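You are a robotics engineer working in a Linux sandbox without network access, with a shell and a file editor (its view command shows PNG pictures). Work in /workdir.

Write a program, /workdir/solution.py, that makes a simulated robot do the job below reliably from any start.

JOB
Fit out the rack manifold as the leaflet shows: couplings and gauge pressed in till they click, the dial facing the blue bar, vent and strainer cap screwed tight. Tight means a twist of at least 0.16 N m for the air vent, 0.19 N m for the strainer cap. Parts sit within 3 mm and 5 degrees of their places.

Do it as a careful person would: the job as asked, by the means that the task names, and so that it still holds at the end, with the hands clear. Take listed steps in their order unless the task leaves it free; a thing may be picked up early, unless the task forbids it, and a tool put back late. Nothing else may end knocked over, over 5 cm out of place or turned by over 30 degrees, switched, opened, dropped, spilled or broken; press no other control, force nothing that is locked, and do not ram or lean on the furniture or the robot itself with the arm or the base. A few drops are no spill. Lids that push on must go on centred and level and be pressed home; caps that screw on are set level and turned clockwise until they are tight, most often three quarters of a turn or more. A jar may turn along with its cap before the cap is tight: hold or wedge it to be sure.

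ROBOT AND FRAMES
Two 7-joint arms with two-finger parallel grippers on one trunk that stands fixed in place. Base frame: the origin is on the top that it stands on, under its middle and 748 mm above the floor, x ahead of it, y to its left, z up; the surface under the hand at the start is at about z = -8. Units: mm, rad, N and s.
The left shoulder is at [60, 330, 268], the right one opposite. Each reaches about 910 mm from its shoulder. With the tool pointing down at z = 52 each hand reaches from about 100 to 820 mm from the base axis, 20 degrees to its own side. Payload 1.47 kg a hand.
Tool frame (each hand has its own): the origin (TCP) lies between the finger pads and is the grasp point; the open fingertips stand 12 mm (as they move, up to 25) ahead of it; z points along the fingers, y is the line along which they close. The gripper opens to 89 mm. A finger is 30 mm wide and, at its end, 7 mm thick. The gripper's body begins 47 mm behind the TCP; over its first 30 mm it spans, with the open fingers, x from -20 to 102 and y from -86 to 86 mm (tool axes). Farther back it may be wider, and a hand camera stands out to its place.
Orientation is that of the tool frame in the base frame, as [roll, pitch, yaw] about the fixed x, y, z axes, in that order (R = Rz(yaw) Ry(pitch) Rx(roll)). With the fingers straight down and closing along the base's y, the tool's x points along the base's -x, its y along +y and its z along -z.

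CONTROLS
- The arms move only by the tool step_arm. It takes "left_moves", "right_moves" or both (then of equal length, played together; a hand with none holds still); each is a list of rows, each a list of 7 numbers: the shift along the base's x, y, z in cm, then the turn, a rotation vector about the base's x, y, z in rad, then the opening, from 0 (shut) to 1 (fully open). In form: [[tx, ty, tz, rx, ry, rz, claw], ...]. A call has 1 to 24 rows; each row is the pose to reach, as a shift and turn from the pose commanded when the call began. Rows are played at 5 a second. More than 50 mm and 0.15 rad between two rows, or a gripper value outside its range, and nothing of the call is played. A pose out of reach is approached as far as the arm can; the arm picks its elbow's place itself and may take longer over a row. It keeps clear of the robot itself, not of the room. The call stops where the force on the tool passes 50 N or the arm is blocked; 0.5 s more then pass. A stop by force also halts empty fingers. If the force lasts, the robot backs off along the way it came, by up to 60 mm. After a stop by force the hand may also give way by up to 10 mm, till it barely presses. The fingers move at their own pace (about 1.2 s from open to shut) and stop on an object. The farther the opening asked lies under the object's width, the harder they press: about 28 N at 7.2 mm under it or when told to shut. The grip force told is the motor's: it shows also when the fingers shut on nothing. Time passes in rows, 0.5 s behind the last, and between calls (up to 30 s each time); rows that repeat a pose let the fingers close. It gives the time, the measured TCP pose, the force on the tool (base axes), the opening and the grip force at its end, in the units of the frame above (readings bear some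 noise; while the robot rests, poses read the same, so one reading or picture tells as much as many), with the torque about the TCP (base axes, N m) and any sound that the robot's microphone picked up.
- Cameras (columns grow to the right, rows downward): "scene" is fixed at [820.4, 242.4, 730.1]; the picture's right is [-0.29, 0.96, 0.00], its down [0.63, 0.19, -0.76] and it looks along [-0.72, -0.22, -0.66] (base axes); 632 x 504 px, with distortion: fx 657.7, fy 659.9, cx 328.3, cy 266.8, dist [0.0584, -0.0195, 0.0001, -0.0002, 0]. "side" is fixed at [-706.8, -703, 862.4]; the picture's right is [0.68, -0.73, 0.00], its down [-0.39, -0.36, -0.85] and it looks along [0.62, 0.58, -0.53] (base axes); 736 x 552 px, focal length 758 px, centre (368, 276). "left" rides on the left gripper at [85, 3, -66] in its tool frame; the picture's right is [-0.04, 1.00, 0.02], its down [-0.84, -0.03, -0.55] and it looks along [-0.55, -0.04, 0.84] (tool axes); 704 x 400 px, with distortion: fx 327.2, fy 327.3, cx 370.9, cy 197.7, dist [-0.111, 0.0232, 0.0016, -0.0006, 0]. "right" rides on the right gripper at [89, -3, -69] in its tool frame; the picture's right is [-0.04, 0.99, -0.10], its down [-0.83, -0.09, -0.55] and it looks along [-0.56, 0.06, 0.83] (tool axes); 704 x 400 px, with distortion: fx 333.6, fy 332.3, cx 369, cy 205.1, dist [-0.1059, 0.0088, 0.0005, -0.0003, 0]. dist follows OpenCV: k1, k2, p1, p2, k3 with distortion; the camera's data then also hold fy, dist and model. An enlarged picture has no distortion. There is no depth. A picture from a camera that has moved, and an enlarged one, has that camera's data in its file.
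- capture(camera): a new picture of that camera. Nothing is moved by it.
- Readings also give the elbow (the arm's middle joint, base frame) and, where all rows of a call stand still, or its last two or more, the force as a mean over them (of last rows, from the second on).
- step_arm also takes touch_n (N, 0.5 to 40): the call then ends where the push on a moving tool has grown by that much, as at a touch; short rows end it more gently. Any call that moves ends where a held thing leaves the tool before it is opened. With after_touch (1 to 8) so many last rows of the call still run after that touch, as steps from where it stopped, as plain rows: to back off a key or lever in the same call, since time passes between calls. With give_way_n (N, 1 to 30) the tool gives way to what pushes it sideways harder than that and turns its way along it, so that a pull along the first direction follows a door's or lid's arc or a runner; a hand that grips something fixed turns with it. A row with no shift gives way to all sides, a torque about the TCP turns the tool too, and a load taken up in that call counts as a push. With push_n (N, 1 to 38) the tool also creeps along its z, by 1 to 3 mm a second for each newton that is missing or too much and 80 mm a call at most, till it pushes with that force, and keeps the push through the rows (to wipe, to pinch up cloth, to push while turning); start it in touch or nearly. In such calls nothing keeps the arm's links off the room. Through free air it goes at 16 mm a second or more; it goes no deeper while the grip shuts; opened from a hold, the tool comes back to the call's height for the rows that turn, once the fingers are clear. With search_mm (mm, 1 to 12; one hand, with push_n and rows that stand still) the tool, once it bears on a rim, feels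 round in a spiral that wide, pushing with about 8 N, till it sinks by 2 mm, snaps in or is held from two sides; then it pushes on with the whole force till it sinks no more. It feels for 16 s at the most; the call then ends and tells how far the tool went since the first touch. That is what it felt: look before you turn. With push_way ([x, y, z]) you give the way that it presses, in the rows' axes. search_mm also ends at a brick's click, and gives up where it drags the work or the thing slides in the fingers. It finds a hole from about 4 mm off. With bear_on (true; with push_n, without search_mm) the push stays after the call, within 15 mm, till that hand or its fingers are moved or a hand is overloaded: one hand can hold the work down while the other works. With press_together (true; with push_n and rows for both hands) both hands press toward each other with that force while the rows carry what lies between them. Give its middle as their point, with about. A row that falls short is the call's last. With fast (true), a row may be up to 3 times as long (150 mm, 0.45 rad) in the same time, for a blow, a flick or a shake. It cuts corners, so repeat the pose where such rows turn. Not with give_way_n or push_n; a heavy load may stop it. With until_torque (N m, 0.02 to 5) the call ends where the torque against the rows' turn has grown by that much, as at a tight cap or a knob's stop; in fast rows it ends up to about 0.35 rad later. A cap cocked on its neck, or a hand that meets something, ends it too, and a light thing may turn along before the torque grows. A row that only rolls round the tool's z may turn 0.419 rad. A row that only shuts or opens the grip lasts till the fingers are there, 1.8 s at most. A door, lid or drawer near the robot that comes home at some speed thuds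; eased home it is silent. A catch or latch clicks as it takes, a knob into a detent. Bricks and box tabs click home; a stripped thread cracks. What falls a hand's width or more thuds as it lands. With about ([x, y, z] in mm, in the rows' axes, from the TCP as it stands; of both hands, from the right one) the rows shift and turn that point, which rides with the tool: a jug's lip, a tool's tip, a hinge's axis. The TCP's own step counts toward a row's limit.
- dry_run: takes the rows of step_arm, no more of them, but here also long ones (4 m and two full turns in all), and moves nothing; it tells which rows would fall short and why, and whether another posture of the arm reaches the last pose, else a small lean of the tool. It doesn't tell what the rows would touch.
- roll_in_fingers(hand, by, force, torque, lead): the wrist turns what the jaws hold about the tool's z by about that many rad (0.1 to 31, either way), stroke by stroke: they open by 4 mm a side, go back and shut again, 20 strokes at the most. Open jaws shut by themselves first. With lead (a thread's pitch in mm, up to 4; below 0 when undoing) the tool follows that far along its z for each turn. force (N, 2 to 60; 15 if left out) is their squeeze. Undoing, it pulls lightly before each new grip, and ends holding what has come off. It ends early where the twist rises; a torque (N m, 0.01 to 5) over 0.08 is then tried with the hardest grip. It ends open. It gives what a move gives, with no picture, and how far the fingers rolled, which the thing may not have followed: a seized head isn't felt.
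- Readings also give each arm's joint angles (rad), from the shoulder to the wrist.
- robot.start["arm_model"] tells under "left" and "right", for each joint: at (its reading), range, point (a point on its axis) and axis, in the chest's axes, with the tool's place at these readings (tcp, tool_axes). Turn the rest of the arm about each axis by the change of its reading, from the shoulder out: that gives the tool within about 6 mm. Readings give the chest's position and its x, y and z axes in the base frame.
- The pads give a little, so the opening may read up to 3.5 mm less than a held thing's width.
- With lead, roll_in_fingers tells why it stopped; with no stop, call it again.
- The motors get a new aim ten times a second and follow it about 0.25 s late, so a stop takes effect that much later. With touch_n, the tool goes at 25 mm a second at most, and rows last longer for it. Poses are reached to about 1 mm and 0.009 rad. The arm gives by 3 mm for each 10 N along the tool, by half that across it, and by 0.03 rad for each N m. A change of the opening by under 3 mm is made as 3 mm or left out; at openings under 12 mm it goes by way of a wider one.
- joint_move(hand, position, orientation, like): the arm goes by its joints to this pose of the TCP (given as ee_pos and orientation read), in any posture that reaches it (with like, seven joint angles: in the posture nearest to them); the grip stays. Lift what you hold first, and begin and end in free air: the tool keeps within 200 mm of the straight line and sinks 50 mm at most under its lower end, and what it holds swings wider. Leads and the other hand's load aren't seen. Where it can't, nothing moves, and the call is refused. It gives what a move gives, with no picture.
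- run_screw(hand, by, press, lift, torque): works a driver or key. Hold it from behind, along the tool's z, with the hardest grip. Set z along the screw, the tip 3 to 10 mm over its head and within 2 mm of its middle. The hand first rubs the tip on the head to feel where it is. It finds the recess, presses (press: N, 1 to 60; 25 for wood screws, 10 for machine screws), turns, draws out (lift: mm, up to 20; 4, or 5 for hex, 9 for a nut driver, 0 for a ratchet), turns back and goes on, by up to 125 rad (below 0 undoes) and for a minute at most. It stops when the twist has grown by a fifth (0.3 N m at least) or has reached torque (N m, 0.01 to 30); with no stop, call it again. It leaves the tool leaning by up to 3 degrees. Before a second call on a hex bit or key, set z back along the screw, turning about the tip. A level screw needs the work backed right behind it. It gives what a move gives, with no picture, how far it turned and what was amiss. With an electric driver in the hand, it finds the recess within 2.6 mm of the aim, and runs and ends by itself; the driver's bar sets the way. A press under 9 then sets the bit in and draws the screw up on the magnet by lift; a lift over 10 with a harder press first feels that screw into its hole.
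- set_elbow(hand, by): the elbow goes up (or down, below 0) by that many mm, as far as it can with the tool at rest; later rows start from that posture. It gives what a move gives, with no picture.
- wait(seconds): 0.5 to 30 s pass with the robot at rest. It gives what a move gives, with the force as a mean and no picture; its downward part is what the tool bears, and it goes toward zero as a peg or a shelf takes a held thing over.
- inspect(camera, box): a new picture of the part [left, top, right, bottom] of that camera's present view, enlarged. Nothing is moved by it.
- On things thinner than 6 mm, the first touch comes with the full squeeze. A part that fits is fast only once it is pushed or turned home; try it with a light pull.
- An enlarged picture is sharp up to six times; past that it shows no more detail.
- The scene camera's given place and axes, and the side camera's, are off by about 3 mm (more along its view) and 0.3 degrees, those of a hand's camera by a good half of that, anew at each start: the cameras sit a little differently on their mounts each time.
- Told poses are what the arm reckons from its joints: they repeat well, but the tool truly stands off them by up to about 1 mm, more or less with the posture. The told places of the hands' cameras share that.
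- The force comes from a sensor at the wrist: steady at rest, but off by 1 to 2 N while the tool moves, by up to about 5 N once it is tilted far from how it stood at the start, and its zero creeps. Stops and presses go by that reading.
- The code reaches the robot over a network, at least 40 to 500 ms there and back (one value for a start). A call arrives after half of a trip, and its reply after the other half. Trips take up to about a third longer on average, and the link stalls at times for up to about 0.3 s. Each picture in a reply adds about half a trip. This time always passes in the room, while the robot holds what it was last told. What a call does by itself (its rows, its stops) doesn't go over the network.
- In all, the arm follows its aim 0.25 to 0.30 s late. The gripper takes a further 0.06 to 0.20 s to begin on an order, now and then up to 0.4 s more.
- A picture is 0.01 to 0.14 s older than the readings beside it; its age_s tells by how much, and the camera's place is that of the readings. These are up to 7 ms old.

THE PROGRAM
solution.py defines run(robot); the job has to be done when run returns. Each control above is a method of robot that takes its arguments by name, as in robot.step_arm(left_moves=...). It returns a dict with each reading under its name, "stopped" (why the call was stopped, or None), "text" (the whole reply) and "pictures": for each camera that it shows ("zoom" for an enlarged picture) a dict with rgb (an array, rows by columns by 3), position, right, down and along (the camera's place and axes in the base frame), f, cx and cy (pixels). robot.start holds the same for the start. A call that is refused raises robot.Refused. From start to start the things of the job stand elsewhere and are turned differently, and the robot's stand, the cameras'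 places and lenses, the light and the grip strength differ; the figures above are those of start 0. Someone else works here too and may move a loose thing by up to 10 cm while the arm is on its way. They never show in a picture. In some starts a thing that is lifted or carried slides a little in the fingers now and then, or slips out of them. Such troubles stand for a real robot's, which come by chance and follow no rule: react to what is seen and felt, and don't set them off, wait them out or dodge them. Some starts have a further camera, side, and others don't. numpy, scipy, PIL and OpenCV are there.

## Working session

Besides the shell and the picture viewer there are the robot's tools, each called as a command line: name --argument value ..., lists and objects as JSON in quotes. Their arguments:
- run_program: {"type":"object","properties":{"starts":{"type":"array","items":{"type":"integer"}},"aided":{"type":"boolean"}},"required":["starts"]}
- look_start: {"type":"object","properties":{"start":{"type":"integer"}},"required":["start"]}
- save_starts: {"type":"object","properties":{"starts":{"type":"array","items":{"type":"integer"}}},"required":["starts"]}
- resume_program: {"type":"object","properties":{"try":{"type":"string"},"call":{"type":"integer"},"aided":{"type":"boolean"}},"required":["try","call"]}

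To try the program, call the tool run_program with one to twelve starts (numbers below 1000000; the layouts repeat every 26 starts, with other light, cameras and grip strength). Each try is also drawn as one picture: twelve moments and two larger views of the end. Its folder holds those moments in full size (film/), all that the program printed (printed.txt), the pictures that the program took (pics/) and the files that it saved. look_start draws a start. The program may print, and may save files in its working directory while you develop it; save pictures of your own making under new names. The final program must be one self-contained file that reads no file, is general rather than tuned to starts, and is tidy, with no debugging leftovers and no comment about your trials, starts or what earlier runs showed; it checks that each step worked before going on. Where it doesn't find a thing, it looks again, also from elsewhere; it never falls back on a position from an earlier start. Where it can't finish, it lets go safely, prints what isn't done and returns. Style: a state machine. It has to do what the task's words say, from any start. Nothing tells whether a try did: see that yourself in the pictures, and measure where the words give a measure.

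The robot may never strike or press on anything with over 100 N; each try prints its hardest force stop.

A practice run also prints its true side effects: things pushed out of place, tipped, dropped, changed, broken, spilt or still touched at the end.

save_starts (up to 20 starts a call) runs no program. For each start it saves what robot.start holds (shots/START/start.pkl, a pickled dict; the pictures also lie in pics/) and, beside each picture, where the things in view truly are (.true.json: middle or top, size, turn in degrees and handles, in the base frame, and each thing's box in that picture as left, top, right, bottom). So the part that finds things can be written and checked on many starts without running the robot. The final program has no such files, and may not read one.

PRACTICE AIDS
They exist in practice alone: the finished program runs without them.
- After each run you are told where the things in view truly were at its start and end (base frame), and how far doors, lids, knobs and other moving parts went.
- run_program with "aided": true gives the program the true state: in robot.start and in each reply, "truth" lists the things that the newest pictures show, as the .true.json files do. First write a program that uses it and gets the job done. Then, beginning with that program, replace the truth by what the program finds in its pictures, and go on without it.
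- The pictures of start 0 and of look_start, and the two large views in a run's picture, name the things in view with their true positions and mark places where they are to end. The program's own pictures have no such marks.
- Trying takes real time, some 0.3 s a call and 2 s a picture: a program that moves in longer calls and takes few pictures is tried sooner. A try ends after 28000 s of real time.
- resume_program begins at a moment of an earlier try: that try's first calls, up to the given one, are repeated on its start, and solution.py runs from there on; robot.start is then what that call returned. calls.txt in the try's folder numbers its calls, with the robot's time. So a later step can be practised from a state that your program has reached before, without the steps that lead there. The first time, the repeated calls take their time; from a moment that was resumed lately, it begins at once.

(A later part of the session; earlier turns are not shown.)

```bash
cd /workdir && cat src/75_grips.py src/80_survey.py
```

```text
# ----------------------------------------------------------------------------
# Choice of grips, hands and resting places
# ----------------------------------------------------------------------------
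BENCH_GAP = 1.5  # between the fingers and the bench, in a grip on a lying part
LIFT = 70.0


@dataclass
class Grip:
    hold: np.ndarray  # the tool's pose in the part's frame
    width: float
    cost: float

    def lowest(self, axis, spare=0.0):
        """How far the fingertips come down along an axis of the part's frame."""
        corners = [(x, side * ((self.width + spare) / 2 + 7), tip_reach(self.width))
                   for x in (-PAD_HALF_WIDTH, PAD_HALF_WIDTH) for side in (-1, 1)]
        return (carry(self.hold, corners) @ axis).min()

    @property
    def leaves_foot_free(self):
        return self.hold[2, 2] < 0.1 and self.lowest(UP) > 6


def pinches(part):
    """Where a lying part can be pinched: the point, the closing line, the width, and a cost."""
    kind, found = part.kind, []
    for rank, (along, width) in enumerate(kind.side_grips):
        rolls = (0,) if kind.head else (0, -0.22, 0.22)
        found += [(along * UP, turn(roll * UP) @ EY, width, 0.25 * rank + 3 * abs(roll)) for roll in rolls]
    if kind.head:
        ways = [(kind.head[0], turn(angle * EX) @ EY, 2 * kind.head[1]) for angle in (-0.5, -0.25, 0.25, 0.5)]
        found += [(along * UP, line, width, 0.3 + abs(line[2])) for along, line, width in ways]
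    else:
        found += [(kind.length / 2 * UP + aside * EY, UP, kind.length, 1 + abs(aside) / 10) for aside in (0, -5, 5, -9, 9)]
    return [(point * part.scale, line, width * part.scale, cost) for point, line, width, cost in found]


def side_grips(part):
    """Grips on a lying part, as deep as the bench allows, with the pinch in the middle of the pads' low end."""
    grips = []
    for point, line, width, cost in pinches(part):
        down, across = unit(line * line[0] - EX), unit(np.cross(EX, line))
        for lean in np.radians([0, 20, -20, 35, -35, 45, -45, 55, -55, 64, -64]):
            way = np.cos(lean) * down + np.sin(lean) * across
            for side in (-1, 1):
                grip = Grip(pose_of(axes_from(way, np.cross(side * line, way)), point), width,
                            cost + 0.2 * abs(lean) + 2 * max(abs(lean) - 1, 0))
                depth = (part.kind.girth * part.scale - BENCH_GAP + grip.lowest(EX, 12)) / -down[0]
                corner = tip_reach(width) * way + depth * down
                edge = np.cos(lean) * across - np.sin(lean) * down
                cuts = [corner + end * PAD_HALF_WIDTH * edge for end in (-1, 1)]
                cuts = [cut - (way if cut @ down > 0 else edge) * (cut @ down) / ((way if cut @ down > 0 else edge) @ down)
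                        for cut in cuts]
                grip.hold[:3, 3] += depth * down - np.mean(cuts, 0)
                if norm(cuts[1] - cuts[0]) > 2 * abs(point[1]) + 7:
                    grips.append(grip)
    return grips


def top_grip(part, angle, lean=0.0, shallow=False):
    """A grip on a standing part from above; the more it leans, the nearer to the pads' low corner."""
    low, width = np.multiply(part.kind.top_grip, part.scale)
    low = max(low, part.scale * part.kind.length - 7) if shallow else low
    axes = turn(angle * UP) @ turn(lean * EY) @ axes_from(-UP, EX)
    aside = np.clip(50 * lean, -10, 10)
    height = low + (PAD_HALF_WIDTH - abs(aside)) * abs(np.sin(lean)) * (not shallow)
    return Grip(pose_of(axes, height * UP - axes @ [aside, 0, tip_reach(width)]), width, 2.5 * abs(lean) + 2 * shallow)


def grips_on(part):
    """The grips on a part as it rests, the cheapest first."""
    if part.rest == "lying":
        grips = side_grips(part)
    else:
        angles = around(2) + np.pi / 2 if part.kind.head else around(16)
        grips = [top_grip(part, angle, lean, shallow) for angle in angles for lean in (0, -0.2, 0.2, -0.5, 0.5, -0.8, 0.8)
                 for shallow in (False, True)[:2 if part.kind in (RED, BLUE) else 1]]
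    return sorted(grips, key=lambda grip: grip.cost)


@dataclass
class Approach:
    """A pose of a hand, and the posture from which it comes straight down onto it."""
    hand: str
    pose: np.ndarray
    posture: np.ndarray
    lift: float
    opening: float
    cost: float
    index: int  # of the pose among those that were offered
    grip: Grip = None

    @property
    def above(self):
        return shifted(self.pose, self.lift * UP)


class Tactics:
    def __init__(self, rig, room):
        self.rig, self.room = rig, room
        self.failed = []

    def approaches(self, hand, poses, opening, without, costs=0.0, lift=LIFT, enough=np.inf):
        """The best approach to each of the poses that the hand can reach, the cheapest first."""
        poses = np.reshape(poses, (-1, 4, 4))
        planner = Planner(self.rig, hand, self.room.solids(without), opening, other_parked=True)
        gaps = Planner(self.rig, hand, self.room.things(without), opening).tool_gap(poses, 12.0)
        costs = costs + 2 * ramp(gaps, 4, 0) + ramp(gaps, 12, 0)
        for failed in self.failed:
            alike = (norm((poses - failed.pose)[:, :3, 3]) < 12) & (norm(turn_between(poses, failed.pose)) < 0.3)
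            costs = costs + 2.0 * alike * (failed.hand == hand)
        untried = [k for k in np.argsort(costs) if gaps[k] > 0]
        found = {}
        while untried and len(found) < enough:
            batch, untried = np.array(untried[:32]), untried[32:]
            index, postures, cost = planner.reach(poses[batch], lift)
            index, cost = batch[index], cost + planner.effort(postures) + costs[batch[index]]
            for k in np.argsort(cost):
                found.setdefault(index[k], Approach(hand, poses[index[k]], postures[k], lift, opening, cost[k], index[k]))
        return sorted(found.values(), key=lambda approach: approach.cost)

    def picks(self, part, grips, hands=HANDS):
        """Some good approaches that take a part by one of the grips, the cheapest first."""
        found = {}
        for hand in hands:
            for width in {grip.width for grip in grips}:
                alike = [grip for grip in grips if grip.width == width]
                for spare, cost in ((17, 0.0), (8, 1.2)):
                    for approach in self.approaches(hand, [part.pose @ grip.hold for grip in alike], width + spare, part,
                                                    [grip.cost + cost for grip in alike], enough=6):
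                        approach.grip = alike[approach.index]
                        rival = found.setdefault((hand, width, approach.index), approach)
                        found[hand, width, approach.index] = min(rival, approach, key=lambda pick: pick.cost)
        return sorted(found.values(), key=lambda pick: pick.cost)

    def depth(self, part, grip):
        """How deep a part is led into its port before the hand lets go."""
        return min(part.kind.entry * part.scale, grip.lowest(UP) - 2)

    def insertions(self, hand, part, grip, port):
        """The approaches that set a held part into its port."""
        seat = self.room.manifold.mouth(port) - self.depth(part, grip) * UP
        angles = self.room.manifold.numbers[3] + around(16)
        poses = [pose_of(turn(angle * UP), seat) @ grip.hold for angle in angles]
        return self.approaches(hand, poses, grip.width + 10, part)

    def direct(self, part, port):
        """The best pick after which the same hand can set the part into its port, with the cost of both; or None."""
        best = None
        grips = [grip for grip in grips_on(part) if grip.leaves_foot_free]
        for hand in HANDS:
            for pick in self.picks(part, grips, [hand])[:6]:
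                if best is None or pick.cost + 0.8 < best.cost:
                    pick.cost += min((way.cost for way in self.insertions(hand, part, pick.grip, port)), default=np.inf)
                    best = pick if pick.cost < (best.cost if best else np.inf) else best
        return best

    def from_above(self, part, opening, angles, leans=(0,)):
        """The approaches of either hand that come down on a part that stands in its port."""
        grips = [top_grip(part, angle, lean) for angle in angles for lean in leans]
        poses = [part.pose @ grip.hold for grip in grips]
        if not opening:
            poses = [pose_of(pose[:3, :3], part.at(part.kind.length) - tip_reach(0) * pose[:3, 2]) for pose in poses]
        found = [approach for hand in HANDS
                 for approach in self.approaches(hand, poses, opening, part, [grip.cost for grip in grips], lift=50.0)]
        return sorted(found, key=lambda approach: approach.cost)

    def free_roll(self, approach, part):
        """How far the hand can turn about the vertical from the pose of an approach: clockwise, and the other way."""
        planner = Planner(self.rig, approach.hand, self.room.solids(part), approach.opening, other_parked=True)
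        joints = planner.arm.solve(approach.pose[None], approach.posture[None])[0]
        angles = np.arange(0, 6.2, 0.05)
        ranges = []
        for way in (1, -1):
            postures = joints + way * planner.arm.sense * angles[:, None] * np.eye(7)[6]
            clear = (planner.gap(postures) > 0) & (np.abs(postures[:, 6]) < planner.arm.high[6] - 0.25)
            ranges.append(angles[max(np.argmin(clear) - 1, 0)])
        return ranges

    def free_places(self, part, count=8):
        """Roomy places on the bench within easy reach, well apart from each other."""
        room = self.room
        places = room.cells[::5, ::5][room.bare[::5, ::5]]
        spans = np.array([norm((places - arm.shoulder)[:, :2]) for arm in self.rig.arms.values()])
        space = clearance(room.things(part) + room.plates, (places + 5 * UP)[:, None], 0.0, 110.0)
        merit = np.where(space > 50, space - 0.15 * np.abs(spans - 450).sum(0), -np.inf)
        found = []
        while len(found) < count and np.isfinite(merit.max()):
            found.append(places[merit.argmax()])
            merit[norm(places - found[-1]) < 90] = -np.inf
        return found

    def rests(self, part, port):
        """The part as it could be put down at free places, and what it would cost to take it on to its port."""
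        rests = [resting(part.kind, part.scale, part.rest, place, angle, part.kind.length / 2)
                 for place in self.free_places(part) for angle in around(8)]
        onward = np.full(len(rests), 30.0)
        grips = [top_grip(part, np.pi / 2, lean) for lean in (0, -0.5, 0.5)]
        if part.rest == "lying":
            grips = [grip for grip in grips_on(part) if grip.hold[2, 2] < -0.7 and grip.hold[0, 0] > 0][:2]
        for hand in HANDS if port else ():
            for grip in grips:
                insertions = self.insertions(hand, part, grip, port) if grip.cost + 3 < onward.min() else []
                poses = [rest.pose @ grip.hold for rest in rests] if insertions else []
                for approach in self.approaches(hand, poses, grip.width + 40, part, grip.cost) if poses else []:
                    onward[approach.index] = min(onward[approach.index], approach.cost + insertions[0].cost)
        return rests, onward

    def put_downs(self, hand, part, grip, rests, onward):
        return self.approaches(hand, [rest.pose @ grip.hold for rest in rests], grip.width + 17, part, onward, enough=1)

    def relay(self, part, port):
        """The best pick that lets the part be put down where it is easier to take; or None."""
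        picks = self.picks(part, grips_on(part))[:8]
        rests = self.rests(part, port) if picks else None
        best = None
        for pick in picks:
            if best is None or best.cost > 30:
                downs = self.put_downs(pick.hand, part, pick.grip, *rests)
                pick.cost += min((down.cost for down in downs), default=np.inf)
                best = pick if pick.cost < (best.cost if best else np.inf) else best
        return best
# ----------------------------------------------------------------------------
# Looking about
# ----------------------------------------------------------------------------
class Scout:
    """Moves the arms, one at a time, and looks with their cameras."""

    def __init__(self, rig, room):
        self.rig, self.room = rig, room

    def park(self, hand):
        posture = park_posture(self.rig.arms[hand])
        place = self.rig.arms[hand].chain(posture[None])[2][0, :3, 3]
        if norm(self.rig.pose(hand)[:3, 3] - place) > 30:
            Planner(self.rig, hand, self.room.solids()).travel(posture)

    def go(self, hand, posture, pose, load=None, without=None):
        """Brings one hand to a pose, with the other arm out of the way."""
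        self.park(other(hand))
        Planner(self.rig, hand, self.room.solids(without), load=load).travel(posture, pose)

    def look_at(self, target, distance, sights, hands=HANDS, rights=None):
        """A picture of a place, taken from the earliest of the directions `sights` that is easy to reach; or None."""
        rights = [level(angle) for angle in around(8)] if rights is None else rights
        cameras = np.array([pose_of(axes_from(-sight, right), target + distance * unit(sight))
                            for sight in sights for right in rights])
        options = []
        for hand in hands:
            planner = Planner(self.rig, hand, self.room.solids(), other_parked=True)
            poses = cameras @ inverse(self.rig.mounts[hand])
            index, postures, cost = planner.reach(poses)
            cost += planner.effort(postures) + 2 * (index // len(rights)) / len(sights)
            options += [(cost[k], hand, postures[k], poses[index[k]]) for k in np.argsort(cost)[:2]]
        for _, hand, posture, pose in sorted(options, key=lambda option: option[0]):
            try:
                self.go(hand, posture, pose)
            except NoWay:
                continue
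            return self.rig.look(hand)
        return None

    def look_down(self, target, distance, hands=HANDS):
        inward = -unit(target * [1, 1, 0])
        return self.look_at(target, distance, [UP + lean * inward for lean in (0, -0.3, 0.3, 0.7)], hands)

    def first_views(self):
        """Pictures in which the manifold may show: from where the cameras stand, then from all around."""
        yield from (self.rig.look(camera) for camera in self.rig.lenses)
        for angle, radius in ((-0.5, 380), (0.5, 380), (0, 600), (-1.0, 600), (1.0, 600), (-1.6, 600), (1.6, 600)):
            view = self.look_down(radius * level(angle), 540)
            if view:
                yield view

    def survey(self):
        """Finds the manifold, the leaflet and the parts, and calibrates the cameras on the manifold's ports."""
        rig, room = self.rig, self.room
        views, glimpses, scores = [], {}, {}

        def add(view):
            views.append(view)
            guess, scores[view] = find_manifold(view, room.bench)
            if scores[view] > 7:
                glimpses[view] = guess
            DBG.log("view", view.camera, scores[view], guess and guess.numbers)  #DBG

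        def settle():
            best = glimpses[max(glimpses, key=scores.get)]
            agreeing = {view: guess for view, guess in glimpses.items()
                        if norm(guess.mouth("vent") - best.mouth("vent")) < 25}
            manifold, corrections = adjust(room.manifold or best, views, {} if room.manifold else agreeing)
            room.set_manifold(manifold)
            rig.corrections.update(corrections)
            around_it = manifold.at(lattice([-450, -200], [450, 120], 12, 0)).reshape(-1, 3)
            for camera in corrections:
                rig.bench_tones[camera] = bench_tones([view for view in views if view.camera == camera], around_it)
            for view in views:
                view.bench_tones = rig.bench_tones[view.camera]
            DBG.log("manifold", manifold.numbers * [1, 1, 1, 57.3, 100], {c: k[:3, 3] for c, k in corrections.items()})  #DBG

        for view in self.first_views():
            add(view)
            if len(views) >= len(rig.lenses) and max(scores.values()) > (8.5 if len(glimpses) > 1 else 10.3):
                break
        if not glimpses:
            raise Setback("the manifold was not found")
        rough = glimpses[max(glimpses, key=scores.get)]
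        stops = sorted(rough.at([(u, 0, 0) for u in (-370, -125, 125, 370)]), key=lambda stop: stop[1])
        for view in (self.look_down(stop, 540, [HANDS[int(stop[1] < 0)]]) for stop in stops):
            if view:
                add(view)
        settle()
        overviews = [view for view in views if view.camera in HANDS]
        for view in overviews:
            room.map_bench(view, room.cover(view))
        room.find_leaflet()
        room.map_unknown()

        close = []
        for hand in (views[-1].camera, other(views[-1].camera)):
            for angle, u in zip(rough.numbers[3] + around(4) + np.pi / 4, (-30, 70, -30, 70)):
                out = level(angle)
                view = self.look_at(room.manifold.at([u, 0, 60]), 230, [UP + lean * out for lean in (0.45, 0.2, 0)],
                                    [hand], [np.cross(out, UP)])
                close += [view] if view else []
        views += close
        settle()
        room.take_in(overviews + close)
```

```bash
cd /workdir && cat src/85_hands.py src/90_job.py; cat tools/lg.sh tools/build.py; ls tries 2>/dev/null | tail -3; ls
```

```text
# ----------------------------------------------------------------------------
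# Taking, setting and fastening
# ----------------------------------------------------------------------------
SQUEEZE = 12.0  # how far under a part's width the jaws are told to shut
HARDEST_PRESS = 42.0
THREAD_PITCH = 1.2


@dataclass
class Load:
    hand: str
    part: Part
    grip: Grip
    opening: float  # as it read when the part was taken


class Handler:
    """The movements near the parts. Each starts above its place, and `withdraw` leads back there."""

    def __init__(self, rig, room, scout):
        self.rig, self.room, self.scout = rig, room, scout
        self.load = None
        self.approach = None

    def go(self, approach):
        rig, hand = self.rig, approach.hand
        self.approach = approach
        if self.load:
            balls = self.load.part.placed(inverse(self.load.grip.hold)).balls() + [0, 0, 0, 6]
            self.scout.go(hand, approach.posture, approach.above, balls)
            return
        planner = Planner(rig, hand, self.room.solids(), approach.opening)
        if abs(rig.jaws[hand] - approach.opening) > 0.5 and planner.gap(rig.joints(hand)[None])[0] > 3:
            rig.set_jaws(hand, approach.opening)
        self.scout.go(hand, approach.posture, approach.above)
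        if abs(rig.opening(hand) - approach.opening) > 2:
            rig.set_jaws(hand, approach.opening)

    def withdraw(self):
        """Lifts the hand straight up to where its approach began."""
        hand, above = self.approach.hand, self.approach.above
        offset = (above - self.rig.aim[hand])[:3, 3]
        if norm(offset[:2]) < 25 and offset[2] > 2:
            self.rig.rise(hand, offset[2], step=15)
        self.approach = None

    def come_near(self, hand, goal, height):
        """Comes down through what should be free air to `height` above a pose."""
        for stage, step in ((height + 12, 5), (height, 3)):
            for _ in range(3):
                before = self.rig.height(hand)
                if not self.rig.lower(hand, goal, stage, step):
                    break
                if before - self.rig.height(hand) < 2.5:
                    raise Setback(f"the {hand} hand met something on its way down")
                step = 1.5

    def feel_for(self, hand, goal, beyond):
        """Goes gently down to `beyond` under a pose. Gives the height above it of the first touch; or None."""
        zero = self.rig.force(hand)
        if not self.rig.lower(hand, goal, -beyond, 1.0):
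            return None
        return self.rig.height(hand) - goal[2, 3] + 0.1 * (self.rig.force(hand) - zero)[2]

    def shut_on(self, hand, width, slack):
        self.rig.set_jaws(hand, width - SQUEEZE)
        if not width - slack < self.rig.opening(hand) < width + 3:
            raise Setback(f"the {hand} jaws read {self.rig.opening(hand):.0f} mm instead of {width:.0f} mm")

    def holds(self):
        return abs(self.rig.opening(self.load.hand) - self.load.opening) < min(5, self.load.opening / 2)

    def held_part(self):
        """The held part, placed where the hand has it now."""
        self.load.part.pose = self.rig.pose(self.load.hand) @ inverse(self.load.grip.hold)
        return self.load.part

    def forget_load(self):
        self.load, self.room.carried = None, []

    def take(self, part, approach):
        rig, hand, grip = self.rig, approach.hand, approach.grip
        goal = part.pose @ grip.hold
        rig.move(hand, shifted(goal, approach.lift * UP))
        if part.rest == "lying":
            spare = part.centre[2] - self.room.bench + Grip(grip.hold, rig.opening(hand), 0).lowest(EX)
            self.come_near(hand, goal, 4 - spare)
            error = self.feel_for(hand, shifted(goal, -spare * UP), 4.0)
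            DBG.log("BENCH error", error)  #DBG
            goal = shifted(goal, (error or 0) * UP)
            rig.lower(hand, goal, 0, 2)
        else:
            self.come_near(hand, goal, 0)
        self.shut_on(hand, grip.width, 5)
        DBG.log("TAKE miss", carry(inverse(goal), rig.pose(hand)[:3, 3]), "width", rig.opening(hand), grip.width)  #DBG
        self.load = Load(hand, part, grip, rig.opening(hand))
        self.room.loose.remove(part)
        self.room.carried = [part]
        DBG.held(self, "taken")  #DBG

    def let_go(self):
        hand, part, opening = self.load.hand, self.held_part(), self.load.opening
        self.forget_load()
        self.rig.set_jaws(hand, opening + 3)
        self.rig.set_jaws(hand, self.approach.opening)
        return part

    def put_down(self, approach):
        self.come_near(approach.hand, approach.pose, 22)
        if not self.rig.lower(approach.hand, approach.pose, 4, 2):
            self.feel_for(approach.hand, approach.pose, 4.0)
        return self.let_go()

    def set_in(self, approach, depth):
        """Leads the held part `depth` mm into the port under it, and lets go."""
        rig, hand, goal = self.rig, approach.hand, approach.pose
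        self.come_near(hand, goal, depth + 4)
        DBG.held(self, "over")  #DBG
        zero = rig.force(hand)
        short = self.feel_for(hand, goal, 1.5)
        DBG.log("SET", self.load.part.kind.name, "depth", depth, "short", short, (rig.pose(hand) - goal)[:3, 3])  #DBG
        if short is not None and short > 0.4 * depth:
            rig.search(hand, 4, 8)
            short = rig.height(hand) - goal[2, 3]
            DBG.log("SEARCHED short", short, (rig.pose(hand) - goal)[:3, 3])  #DBG
            if short > max(0.4 * depth, 2):
                raise Setback(f"the {self.load.part.kind.name} does not go into its port")
        if short is not None:
            rig.bear(hand, 1.0, zero, self.held_part().at(0))
        return self.let_go()

    def press(self, part, approach):
        """Presses a part down with the shut fingers. Gives whether it clicked, and how far its top is above home."""
        rig, hand = self.rig, approach.hand
        travel = part.kind.travel * part.scale
        self.come_near(hand, approach.pose, part.kind.entry + 4)
        zero, heard = rig.force(hand), len(rig.sounds)
        high = self.feel_for(hand, approach.pose, travel + 3)
        DBG.log("PRESS", part.kind.name, "high", high)  #DBG
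        if high is None or high > 0.7 * part.kind.entry:
            raise Misplaced(f"the {part.kind.name} does not stand in its port")
        top = part.at(part.kind.length)
        for push in (*np.arange(8, HARDEST_PRESS, 5), *[HARDEST_PRESS] * 3):
            rig.bear(hand, push, zero, top)
            if len(rig.sounds) > heard:
                break
        rig.bear(hand, 15, zero, top)
        rig.bear(hand, TOUCH, zero, top)
        DBG.log("PRESSED", push, rig.height(hand) - approach.pose[2, 3] + travel)  #DBG
        return len(rig.sounds) > heard, rig.height(hand) - approach.pose[2, 3] + travel

    def grasp_in_port(self, part, approach):
        """Shuts the jaws on a part in its port, centred on it. Gives the force that reads as none."""
        rig, hand = self.rig, approach.hand
        self.come_near(hand, approach.pose, 0)
        zero = rig.force(hand)
        try:
            self.shut_on(hand, part.kind.top_grip[1] * part.scale, 5)
        except Setback:
            raise Misplaced(f"the {part.kind.name} does not stand in its port") from None
        rig.bear(hand, 2.0, zero, part.centre)
        return zero

    def roll(self, hand, angle, pace=0.3, sink=0.0, **options):
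        """Turns the hand about its own axis, clockwise as seen from behind. Gives how far it got, and if it was stopped."""
        rig = self.rig
        start, before = rig.aim[hand], rig.pose(hand)
        shares = np.linspace(0, 1, int(abs(angle) / pace) + 2)[1:]
        poses = [start @ pose_of(turn(share * angle * UP), share * sink * UP) for share in shares]
        stopped = rig.follow(hand, poses + poses[-1:], **options)
        return angle / 2 + wrap(heading((inverse(before) @ rig.pose(hand))[:3, 0]) - angle / 2), stopped

    def screw(self, part, approach, ahead, back):
        """Screws a part in by strokes that keep within the given angles, till it takes its twist.

        Gives how far it was turned.
        """
        rig, hand, kind = self.rig, approach.hand, part.kind
        width = kind.top_grip[1] * part.scale
        zero = self.grasp_in_port(part, approach)
        angle = total = 0.0
        while total < 4 * np.pi * kind.travel / THREAD_PITCH:
            if ahead - angle < 0.5:
                rig.set_jaws(hand, approach.opening)
                angle += self.roll(hand, -back - angle, 0.4)[0]
                rig.set_jaws(hand, width - SQUEEZE)
            slack = rig.torque(hand)[2]
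            stroke = ahead - angle
            gone, stopped = self.roll(hand, stroke, 0.2, stroke * THREAD_PITCH / (2 * np.pi), until_torque=0.6 * kind.twist)
            angle, total = angle + gone, total + gone
            DBG.log("STROKE", gone, total, rig.force(hand) - zero, rig.torque(hand)[2] - slack)  #DBG
            if stopped:
                for _ in range(6):
                    self.roll(hand, 0.03, 0.01)
                    DBG.log("TIGHTEN", rig.torque(hand)[2] - slack)  #DBG
                    if rig.torque(hand)[2] - slack > 1.5 * kind.twist:
                        break
                rig.set_jaws(hand, approach.opening)
                return total
        raise Misplaced(f"the {kind.name} turns without getting tight")


class Misplaced(Setback):
    """A part is not seated in its port as it was taken to be."""
# ----------------------------------------------------------------------------
# The job
# ----------------------------------------------------------------------------
MOST_SETBACKS = 3  # for each step


class Job:
    """A state machine: each state is a method that returns the next state."""

    def __init__(self, robot):
        self.rig = Rig(robot)
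        self.room = Room(self.rig)
        self.scout = Scout(self.rig, self.room)
        self.tactics = Tactics(self.rig, self.room)
        self.handler = Handler(self.rig, self.room, self.scout)
        self.done = set()
        self.setbacks = {port: [] for port in (None, *STEPS)}
        self.port = self.part = self.pick_approach = self.after_pick = None

    def run(self):
        state = self.survey
        while state:
            DBG.log("STATE", state.__name__, self.port)  #DBG
            try:
                state = state()
            except Setback as setback:
                DBG.log("SETBACK", setback)  #DBG
                self.setbacks[self.port].append(setback)
                state = self.recover if state != self.finish else None

    def survey(self):
        for hand in HANDS:
            self.rig.jaws[hand] = 0
            self.rig.rise(hand, max(0, 380 - self.rig.height(hand)))
        self.scout.survey()
        DBG.note("room", numbers=self.room.manifold.numbers, corr=self.rig.corrections, tones=self.rig.bench_tones)  #DBG
        return self.choose

    def choose(self):
        """Settles the next step, and the part and the grip for it."""
        DBG.checkpoint(self)  #DBG
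        room, tactics = self.room, self.tactics
        ports = [port for port in STEPS if port not in self.done and len(self.setbacks[port]) < MOST_SETBACKS]
        if not ports:
            return self.finish
        self.port = ports[0]
        if self.port in room.in_ports:
            return self.fasten
        parts = [part for part in room.loose if part.kind is STEPS[self.port]]
        if not parts:
            return self.find
        plans = [(pick.cost, pick, part, self.insert) for part in parts if (pick := tactics.direct(part, self.port))]
        if min((plan[0] for plan in plans), default=np.inf) > 6:
            plans += [(pick.cost, pick, part, self.put_down) for part in parts if (pick := tactics.relay(part, self.port))]
        if not plans:
            raise Setback(f"no hand can get at the {parts[0].kind.name}")
        _, self.pick_approach, self.part, self.after_pick = min(plans, key=lambda plan: plan[0])
        DBG.log("PLAN", self.part.centre, self.part.rest, self.pick_approach.hand, self.after_pick.__name__, "cost", self.pick_approach.cost, "z", self.pick_approach.grip.hold[:3, 2], "x", self.pick_approach.grip.hold[:3, 0], "open", self.pick_approach.opening)  #DBG
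        return self.pick

    def find(self):
        kind, room = STEPS[self.port], self.room
        places = [(self.part.centre, 330)] if self.part and self.part.kind is kind else []
        places += [(room.manifold.at([u, v, 0]), 420) for v in (-120, 120) for u in (-300, 0, 300)]
        for place, distance in places:
            view = self.scout.look_down(np.r_[place[:2], room.bench], distance)
            if view and any(part.kind is kind for part in room.take_in([view], kind)):
                return self.choose
        raise Setback(f"no {kind.name} was found")

    def pick(self):
        part, approach = self.part, self.pick_approach
        self.handler.go(approach)
        shown = self.room.take_in([self.rig.look(approach.hand)], part.kind)
        DBG.true_miss(part)  #DBG
        pose = part.pose @ approach.grip.hold
        moved = norm((pose - approach.pose)[:3, 3]) > 8 or norm(turn_between(pose, approach.pose)) > 0.25
        if part not in shown or moved:
            raise Setback(f"the {part.kind.name} is not where it was")
        self.handler.take(part, approach)
        self.handler.withdraw()
        return self.after_pick

    def put_down(self):
        load = self.handler.load
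        rests, onward = self.tactics.rests(load.part, self.port)
        approach = self.go(self.tactics.put_downs(load.hand, load.part, load.grip, rests, onward))
        DBG.held(self.handler, "above rest")  #DBG
        part = self.handler.put_down(approach)
        part.pose = rests[approach.index].pose
        self.room.loose.append(part)
        self.handler.withdraw()
        self.room.take_in([self.rig.look(approach.hand)], part.kind)
        DBG.true_miss(part)  #DBG
        return self.choose

    def insert(self):
        load, room = self.handler.load, self.room
        approach = self.go(self.tactics.insertions(load.hand, load.part, load.grip, self.port))
        DBG.held(self.handler, "above")  #DBG
        if not self.handler.holds():
            raise Setback(f"the {load.part.kind.name} slipped out of the fingers")
        part = self.handler.set_in(approach, self.tactics.depth(load.part, load.grip))
        seat = room.manifold.mouth(self.port) - part.kind.entry * part.scale * UP
        part.pose = pose_of(axes_from(UP, part.pose[:3, 0]), seat)
        room.in_ports[self.port] = part
        self.handler.withdraw()
        self.rig.look(approach.hand); DBG.true_miss(part)  #DBG
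        return self.fasten

    def fasten(self):
        kind = STEPS[self.port]
        if kind is STRAINER:
            return self.step_done
        return self.screw if kind.twist else self.turn_dial if kind.head else self.press

    def press(self):
        part = self.room.in_ports[self.port]
        angles = around(2) + np.pi / 2 if part.kind.head else around(12)
        clicked, high = self.handler.press(part, self.go(self.tactics.from_above(part, 0, angles)))
        self.handler.withdraw()
        if not clicked:
            raise Setback(f"the {part.kind.name} did not click")
        return self.step_done

    def screw(self):
        part = self.room.in_ports[self.port]
        approaches = self.tactics.from_above(part, part.kind.top_grip[1] * part.scale + 10, around(12))[:10]
        approach = self.go(sorted(approaches, key=lambda way: way.cost + 6 / (0.1 + sum(np.minimum(self.tactics.free_roll(way, part), 1.9)))))
        ahead, back = np.minimum(self.tactics.free_roll(approach, part), 1.9)
        total = self.handler.screw(part, approach, ahead, back)
        DBG.log("SCREWED", total)  #DBG
        self.handler.withdraw()
        return self.step_done

    def turn_dial(self):
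        part = self.room.in_ports[self.port]
        for side in (1, -1):  #DBG
            self.scout.look_at(part.at(54), 190, [side * part.pose[:3, 0] + k * UP for k in (0.8, 1.1, 1.5)]); DBG.note("dial", pose=part.pose, side=side); DBG.true_miss(part)  #DBG
        wanted = -self.room.manifold.pose[:3, 1]
        angle = wrap(2 * (heading(part.pose[:3, 0]) - heading(wanted))) / 2
        approaches = self.tactics.from_above(part, part.kind.top_grip[1] * part.scale + 18, around(2) + np.pi / 2)
        approach = self.go([way for way in approaches if self.tactics.free_roll(way, part)[int(angle < 0)] > abs(angle)])
        self.handler.grasp_in_port(part, approach)
        self.handler.roll(approach.hand, angle, 0.15)
        part.pose = turned(part.pose, -angle * UP)
        self.rig.set_jaws(approach.hand, approach.opening)
        self.handler.withdraw()
        self.rig.look(approach.hand); DBG.true_miss(part)  #DBG
        return self.press

    def step_done(self):
        part = self.room.in_ports[self.port]
        part.pose = shifted(part.pose, -part.kind.travel * part.scale * UP)
        self.rig.look(min(HANDS, key=lambda hand: norm(self.rig.pose(hand)[:3, 3] - part.centre))); DBG.true_miss(part)  #DBG
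        self.done.add(self.port)
        return self.choose

    def recover(self):
        handler = self.handler
        if handler.load and not handler.holds():
            handler.held_part()
            handler.forget_load()
        if handler.approach:
            self.tactics.failed.append(handler.approach)
            if not handler.load:
                self.rig.set_jaws(handler.approach.hand, handler.approach.opening)
            handler.withdraw()
        if not self.port or len(self.setbacks[self.port]) > MOST_SETBACKS + 2:
            return self.finish
        return self.put_down if handler.load else self.choose

    def finish(self):
        for port in STEPS:
            if port not in self.done:
                print(f"Not done: {port}")
        for hand in HANDS:
            self.scout.park(hand)
        return None

    def go(self, approaches):
        """Brings a hand to the first of the approaches to which there is a clear way."""
        for approach in approaches[:5]:
            try:
                self.handler.go(approach)
            except NoWay:
                continue
            return approach
        raise NoWay("no hand can get there")


def run(robot):
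    if 1: return DBG.main(Job(robot))  #DBG
    Job(robot).run()
# lg.sh RUN [width] : log without the calls
d=$(ls -d /workdir/runs/${1:-}* | tail -1); grep -v '\]   \. ' $d/log.txt | grep -v '\] view \|\] manifold\|\] leaflet' | sed 's/ cpu[0-9]* real[0-9]*//' | cut -c1-${2:-200}
"""python3 tools/build.py [--final] [--upto NN] [--out file] [extra files]"""
import sys,glob,re,os
a=sys.argv[1:]; final='--final' in a; upto=99; out='/workdir/solution.py'
if final: a.remove('--final')
if '--upto' in a: i=a.index('--upto'); upto=int(a[i+1]); del a[i:i+2]
if '--out' in a: i=a.index('--out'); out=a[i+1]; del a[i:i+2]
txt=''
for f in sorted(glob.glob('/workdir/src/*.py')):
    if int(os.path.basename(f)[:2])>upto or (final and 'dbg' in f): continue
    txt+=open(f).read().rstrip('\n')+'\n\n\n'
for f in a: txt+=open(f).read()+'\n\n'
if final: txt=''.join(l for l in txt.splitlines(True) if not l.rstrip().endswith('#DBG'))
open(out,'w').write(txt.rstrip('\n')+'\n')
compile(txt,out,'exec')
dbg.pkl
exp
pics
runs
shots
solution.py
src
start0
tools
view
```

```bash
cd /workdir && bash tools/lg.sh 029 170 | grep -v "HELD" | head -150
```

```text
[0 0s] STATE survey None
[7 9s] posture off [ 0.64  0.   -0.64  0.   -0.   -0.    0.  ] [-0.82  0.    0.1   1.39 -0.01  1.73 -1.14]
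[42 81s] STATE choose None
[42 81s] PLAN [ 448.82 -331.12   10.59] lying right insert cost 2.25 z [-1.  0.  0.] x [ 0. -0.  1.] open 39.28
[42 81s] STATE pick red 1
[46 114s] TRUE red coupling true-model [ 0.1 -0.7 -0.6]  tilt 90 yaw -53.0 model yaw 0 foot/top [-11.6  10.4]
[50 124s] BENCH error -0.34
[52 127s] TAKE miss [ 0.92 -0.58  0.41] width 22.1 22.28
[54 130s] STATE insert red 1
[62 147s] SET red coupling depth 6.54 short 6.28 [-0.04  0.08  6.26]
[63 156s] SEARCHED short -0.94 [ 0.06  0.78 -0.94]
[68 163s] TRUE red coupling true-model [-0.2  0.1 -1.3]  tilt 1 yaw 94.0 model yaw 95 foot/top [-1.7 -1.8]
[68 163s] STATE fasten red 1
[68 163s] STATE press red 1
[75 178s] PRESS red coupling high -1.49
[81 187s] PRESSED 23.0 0.01
[82 189s] STATE step_done red 1
[83 189s] TRUE red coupling true-model [-0.2  0.1 -0.1]  tilt 0 yaw 94.0 model yaw 95 foot/top [0.4 0.3]
[83 189s] STATE choose red 1
[83 189s] PLAN [ 181.98 -232.12   10.59] lying left insert cost 2.41 z [-0.94  0.   -0.34] x [ 0.34  0.   -0.94] open 39.28
[83 189s] STATE pick red 2
[92 208s] TRUE red coupling true-model [ 0.1 -0.  -0.6]  tilt 90 yaw -58.0 model yaw 0 foot/top [-11.6  10.4]
[96 218s] BENCH error -0.63
[98 221s] SETBACK the left jaws read 10 mm instead of 22 mm
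[98 221s] STATE recover red 2
[100 225s] STATE choose red 2
[100 225s] PLAN [ 181.91 -231.96   10.59] lying left insert cost 1.91 z [-0.94  0.   -0.34] x [-0.34  0.    0.94] open 39.28
[100 225s] STATE pick red 2
[104 235s] TRUE red coupling true-model [-11.9 -86.   -0.6]  tilt 90 yaw 13.0 model yaw 0 foot/top [-16.6  15.4]
[104 235s] SETBACK the red coupling is not where it was
[104 235s] STATE recover red 2
[105 237s] STATE choose red 2
[105 237s] PLAN [ 435.73 -100.26   10.59] lying left insert cost 2.45 z [-0.94  0.   -0.34] x [ 0.34  0.   -0.94] open 39.28
[105 237s] STATE pick red 2
[109 243s] TRUE red coupling true-model [-0.6 -0.3 -0.6]  tilt 90 yaw -122.0 model yaw 0 foot/top [-11.6  10.4]
[113 253s] BENCH error -0.75
[115 256s] TAKE miss [-0.24 -0.07  0.01] width 22.4 22.28
[117 258s] STATE insert red 2
[125 272s] SET red coupling depth 6.54 short 5.04 [0.24 0.01 4.91]
[126 287s] SEARCHED short -0.59 [-1.96  0.31 -0.59]
[131 293s] TRUE red coupling true-model [-2.8  0.1 -0.3]  tilt 5 yaw 169.0 model yaw -177 foot/top [-1.7  0.2]
[131 293s] STATE fasten red 2
[131 293s] STATE press red 2
[137 307s] PRESS red coupling high 0.47
[145 322s] PRESSED 33.0 0.11
[146 324s] STATE step_done red 2
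[147 324s] TRUE red coupling true-model [-0.8  0.1 -0.1]  tilt 0 yaw 170.0 model yaw -177 foot/top [ 0.4 -0.7]
[147 324s] STATE choose red 2
[147 324s] PLAN [ 170.82 -317.08   10.59] lying left insert cost 4.75 z [-0.43 -0.1  -0.9 ] x [ 0.88  0.2  -0.44] open 30.28
[147 324s] STATE pick red 3
[152 332s] TRUE red coupling true-model [-0.1 -1.3 -0.6]  tilt 90 yaw 13.0 model yaw 0 foot/top [-16.6  15.4]
[156 342s] BENCH error -1.54
[158 345s] TAKE miss [-0.22  0.08  0.25] width 22.4 22.28
[160 348s] STATE insert red 3
[168 363s] SET red coupling depth 6.54 short 6.09 [0.44 0.68 6.02]
[169 368s] SEARCHED short 0.42 [1.54 0.28 0.42]
[174 375s] TRUE red coupling true-model [ 0.7  1.1 -0.3]  tilt 1 yaw -40.0 model yaw -175 foot/top [0.3 0.2]
[174 375s] STATE fasten red 3
[174 375s] STATE press red 3
[179 386s] PRESS red coupling high 0.27
[186 399s] PRESSED 28.0 0.21
[187 401s] STATE step_done red 3
[188 401s] TRUE red coupling true-model [-0.3  0.1 -0.1]  tilt 0 yaw -40.0 model yaw -175 foot/top [0.4 0.3]
[188 401s] STATE choose red 3
[188 401s] PLAN [ 425.6  -174.09   10.59] lying left insert cost 1.51 z [-0.94  0.   -0.34] x [ 0.34  0.   -0.94] open 39.28
[188 401s] STATE pick blue 1
[192 409s] TRUE blue coupling true-model [-1.1  0.6 -0.6]  tilt 90 yaw -139.0 model yaw 0 foot/top [-11.6  10.4]
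[196 419s] BENCH error -0.54
[198 422s] TAKE miss [-0.24  0.45  0.76] width 22.4 22.28
[200 424s] STATE insert blue 1
[207 438s] SET blue coupling depth 6.54 short 4.73 [0.07 0.02 4.76]
[208 455s] SEARCHED short -3.04 [-1.63 -1.68 -3.04]
[213 462s] TRUE blue coupling true-model [-2.  -0.6 -2.3]  tilt 4 yaw 176.0 model yaw -172 foot/top [-2.7 -1.8]
[213 462s] STATE fasten blue 1
[213 462s] STATE press blue 1
[218 475s] PRESS blue coupling high -1.35
[223 483s] PRESSED 18.0 0.71
[224 485s] STATE step_done blue 1
[225 485s] TRUE blue coupling true-model [-1.   0.4  0.9]  tilt 1 yaw 176.0 model yaw -172 foot/top [0.4 0.3]
[225 485s] STATE choose blue 1
[225 485s] PLAN [380.   -29.35  10.59] lying left insert cost 2.32 z [-1.  0.  0.] x [ 0. -0.  1.] open 39.28
[225 485s] STATE pick blue 2
[228 491s] TRUE blue coupling true-model [-0.6  1.1 -0.6]  tilt 90 yaw 130.0 model yaw 0 foot/top [-11.6  10.4]
[232 500s] BENCH error -0.28
[234 504s] TAKE miss [ 0.2  -0.06 -0.13] width 22.1 22.28
[236 506s] STATE insert blue 2
[245 522s] SET blue coupling depth 6.54 short 5.15 [-0.27 -0.29  5.16]
[246 534s] SEARCHED short -0.54 [-0.27  0.01 -0.54]
[251 541s] TRUE blue coupling true-model [-0.6  0.4 -1.3]  tilt 1 yaw -175.0 model yaw -174 foot/top [-0.7 -0.8]
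[251 541s] STATE fasten blue 2
[251 541s] STATE press blue 2
[257 557s] PRESS blue coupling high -0.85
[264 569s] PRESSED 28.0 0.31
[265 571s] STATE step_done blue 2
[266 571s] TRUE blue coupling true-model [-0.6  0.4 -0.1]  tilt 0 yaw -175.0 model yaw -174 foot/top [0.4 0.3]
[266 571s] STATE choose blue 2
[266 571s] PLAN [180.29 -14.09  10.59] lying left insert cost 2.67 z [-0.94  0.   -0.34] x [-0.34  0.    0.94] open 39.28
[266 571s] STATE pick blue 3
[269 578s] TRUE blue coupling true-model [-0.6  1.  -0.6]  tilt 90 yaw 120.0 model yaw 0 foot/top [-11.6  10.4]
[273 587s] BENCH error -0.51
[275 591s] TAKE miss [-0.05  0.06  0.37] width 22.4 22.28
[277 593s] STATE insert blue 3
[284 606s] SET blue coupling depth 6.54 short 5.39 [ 0.   -0.31  5.41]
[285 624s] SEARCHED short -1.99 [ 0.3  -0.11 -1.99]
[290 630s] TRUE blue coupling true-model [-0.2  1.3 -1.3]  tilt 1 yaw 152.0 model yaw 165 foot/top [-1.7 -1.8]
[290 630s] STATE fasten blue 3
[290 630s] STATE press blue 3
[295 644s] PRESS blue coupling high -1.27
[301 655s] PRESSED 23.0 0.11
[302 656s] STATE step_done blue 3
[303 656s] TRUE blue coupling true-model [-0.2  0.3 -0.1]  tilt 0 yaw 152.0 model yaw 165 foot/top [ 0.4 -0.7]
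[303 656s] STATE choose blue 3
[303 656s] PLAN [ 215.37 -337.42   23.57] standing left insert cost 1.64 z [-0.08 -0.18 -0.98] x [ 0.38  0.91 -0.2 ] open 26.2
[303 656s] STATE pick strainer
[306 660s] TRUE strainer true-model [ 0.2  0.2 -0.6]  tilt 0 yaw -82.0 model yaw 0 foot/top [-0.5 -0.7]
[310 670s] TAKE miss [-0.05  0.69 -0.45] width 9.2 9.2
[312 672s] STATE insert strainer
[319 689s] SET strainer depth 34.75 short 0.77 [-0.05  0.32  0.71]
[324 696s] TRUE strainer true-model [-1.   0.7 -0.8]  tilt 0 yaw -77.0 model yaw 4 foot/top [-0.7 -0.9]
[324 696s] STATE fasten strainer
[324 696s] STATE step_done strainer
[325 696s] TRUE strainer true-model [-1.   0.7 -0.8]  tilt 0 yaw -77.0 model yaw 4 foot/top [-0.7 -0.9]
[325 696s] STATE choose strainer
[325 696s] PLAN [ 262.98 -580.     11.56] standing right insert cost 2.19 z [ 0.  0. -1.] x [ 0.92 -0.38  0.  ] open 59.31
[325 696s] STATE pick cap
[334 716s] TRUE strainer cap true-model [-1.3  1.  -0.6]  tilt 0 yaw 56.0 model yaw 0 foot/top [-0.5 -0.7]
[338 725s] TAKE miss [-0.04  0.11 -0.56] width 41.2 42.31
[340 728s] STATE insert cap
[340 728s] refused [-1.24 -0.5   0.6   2.6  -1.21 -0.24 -0.33]
[342 736s] refused [-1.48 -0.71  1.07  2.46 -2.47 -1.17 -0.12]
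[349 755s] SET strainer cap depth 2.55 short 3.08 [0.19 0.16 3.03]
[350 761s] SEARCHED short 2.03 [-0.51  0.86  2.03]
[350 761s] SETBACK the strainer cap does not go into its port
[350 761s] STATE recover cap
[351 762s] SETBACK the right arm was stopped on its way
[351 762s] STATE recover cap
[353 767s] STATE choose cap
[353 767s] STATE find cap
[370 802s] posture off [ 0.53 -0.   -0.52 -0.   -0.01  0.    0.01] [-1.47 -0.02  0.02  1.37  0.11  1.74 -0.36]
[380 819s] SETBACK no strainer cap was found
[380 819s] STATE recover cap
[380 819s] STATE choose cap
[380 819s] PLAN [ 310.6  -680.57   12.84] lying right insert cost 1.68 z [-0.94  0.   -0.34] x [-0.34  0.    0.94] open 43.57
[380 819s] STATE pick vent
[383 825s] TRUE air vent true-model [ 2.1  0.  -0.8]  tilt 90 yaw 170.0 model yaw 0 foot/top [-13.8  12.2]
[387 835s] BENCH error -0.96
[389 838s] TAKE miss [0.19 0.19 0.6 ] width 26.9 26.57
[391 840s] STATE insert vent
[399 855s] SET air vent depth 4.6 short None [-0.33  0.66 -1.5 ]
[403 860s] TRUE air vent true-model [ 0.1 -0.  -0.2]  tilt 0 yaw -63.0 model yaw -63 foot/top [0.3 0.2]
```

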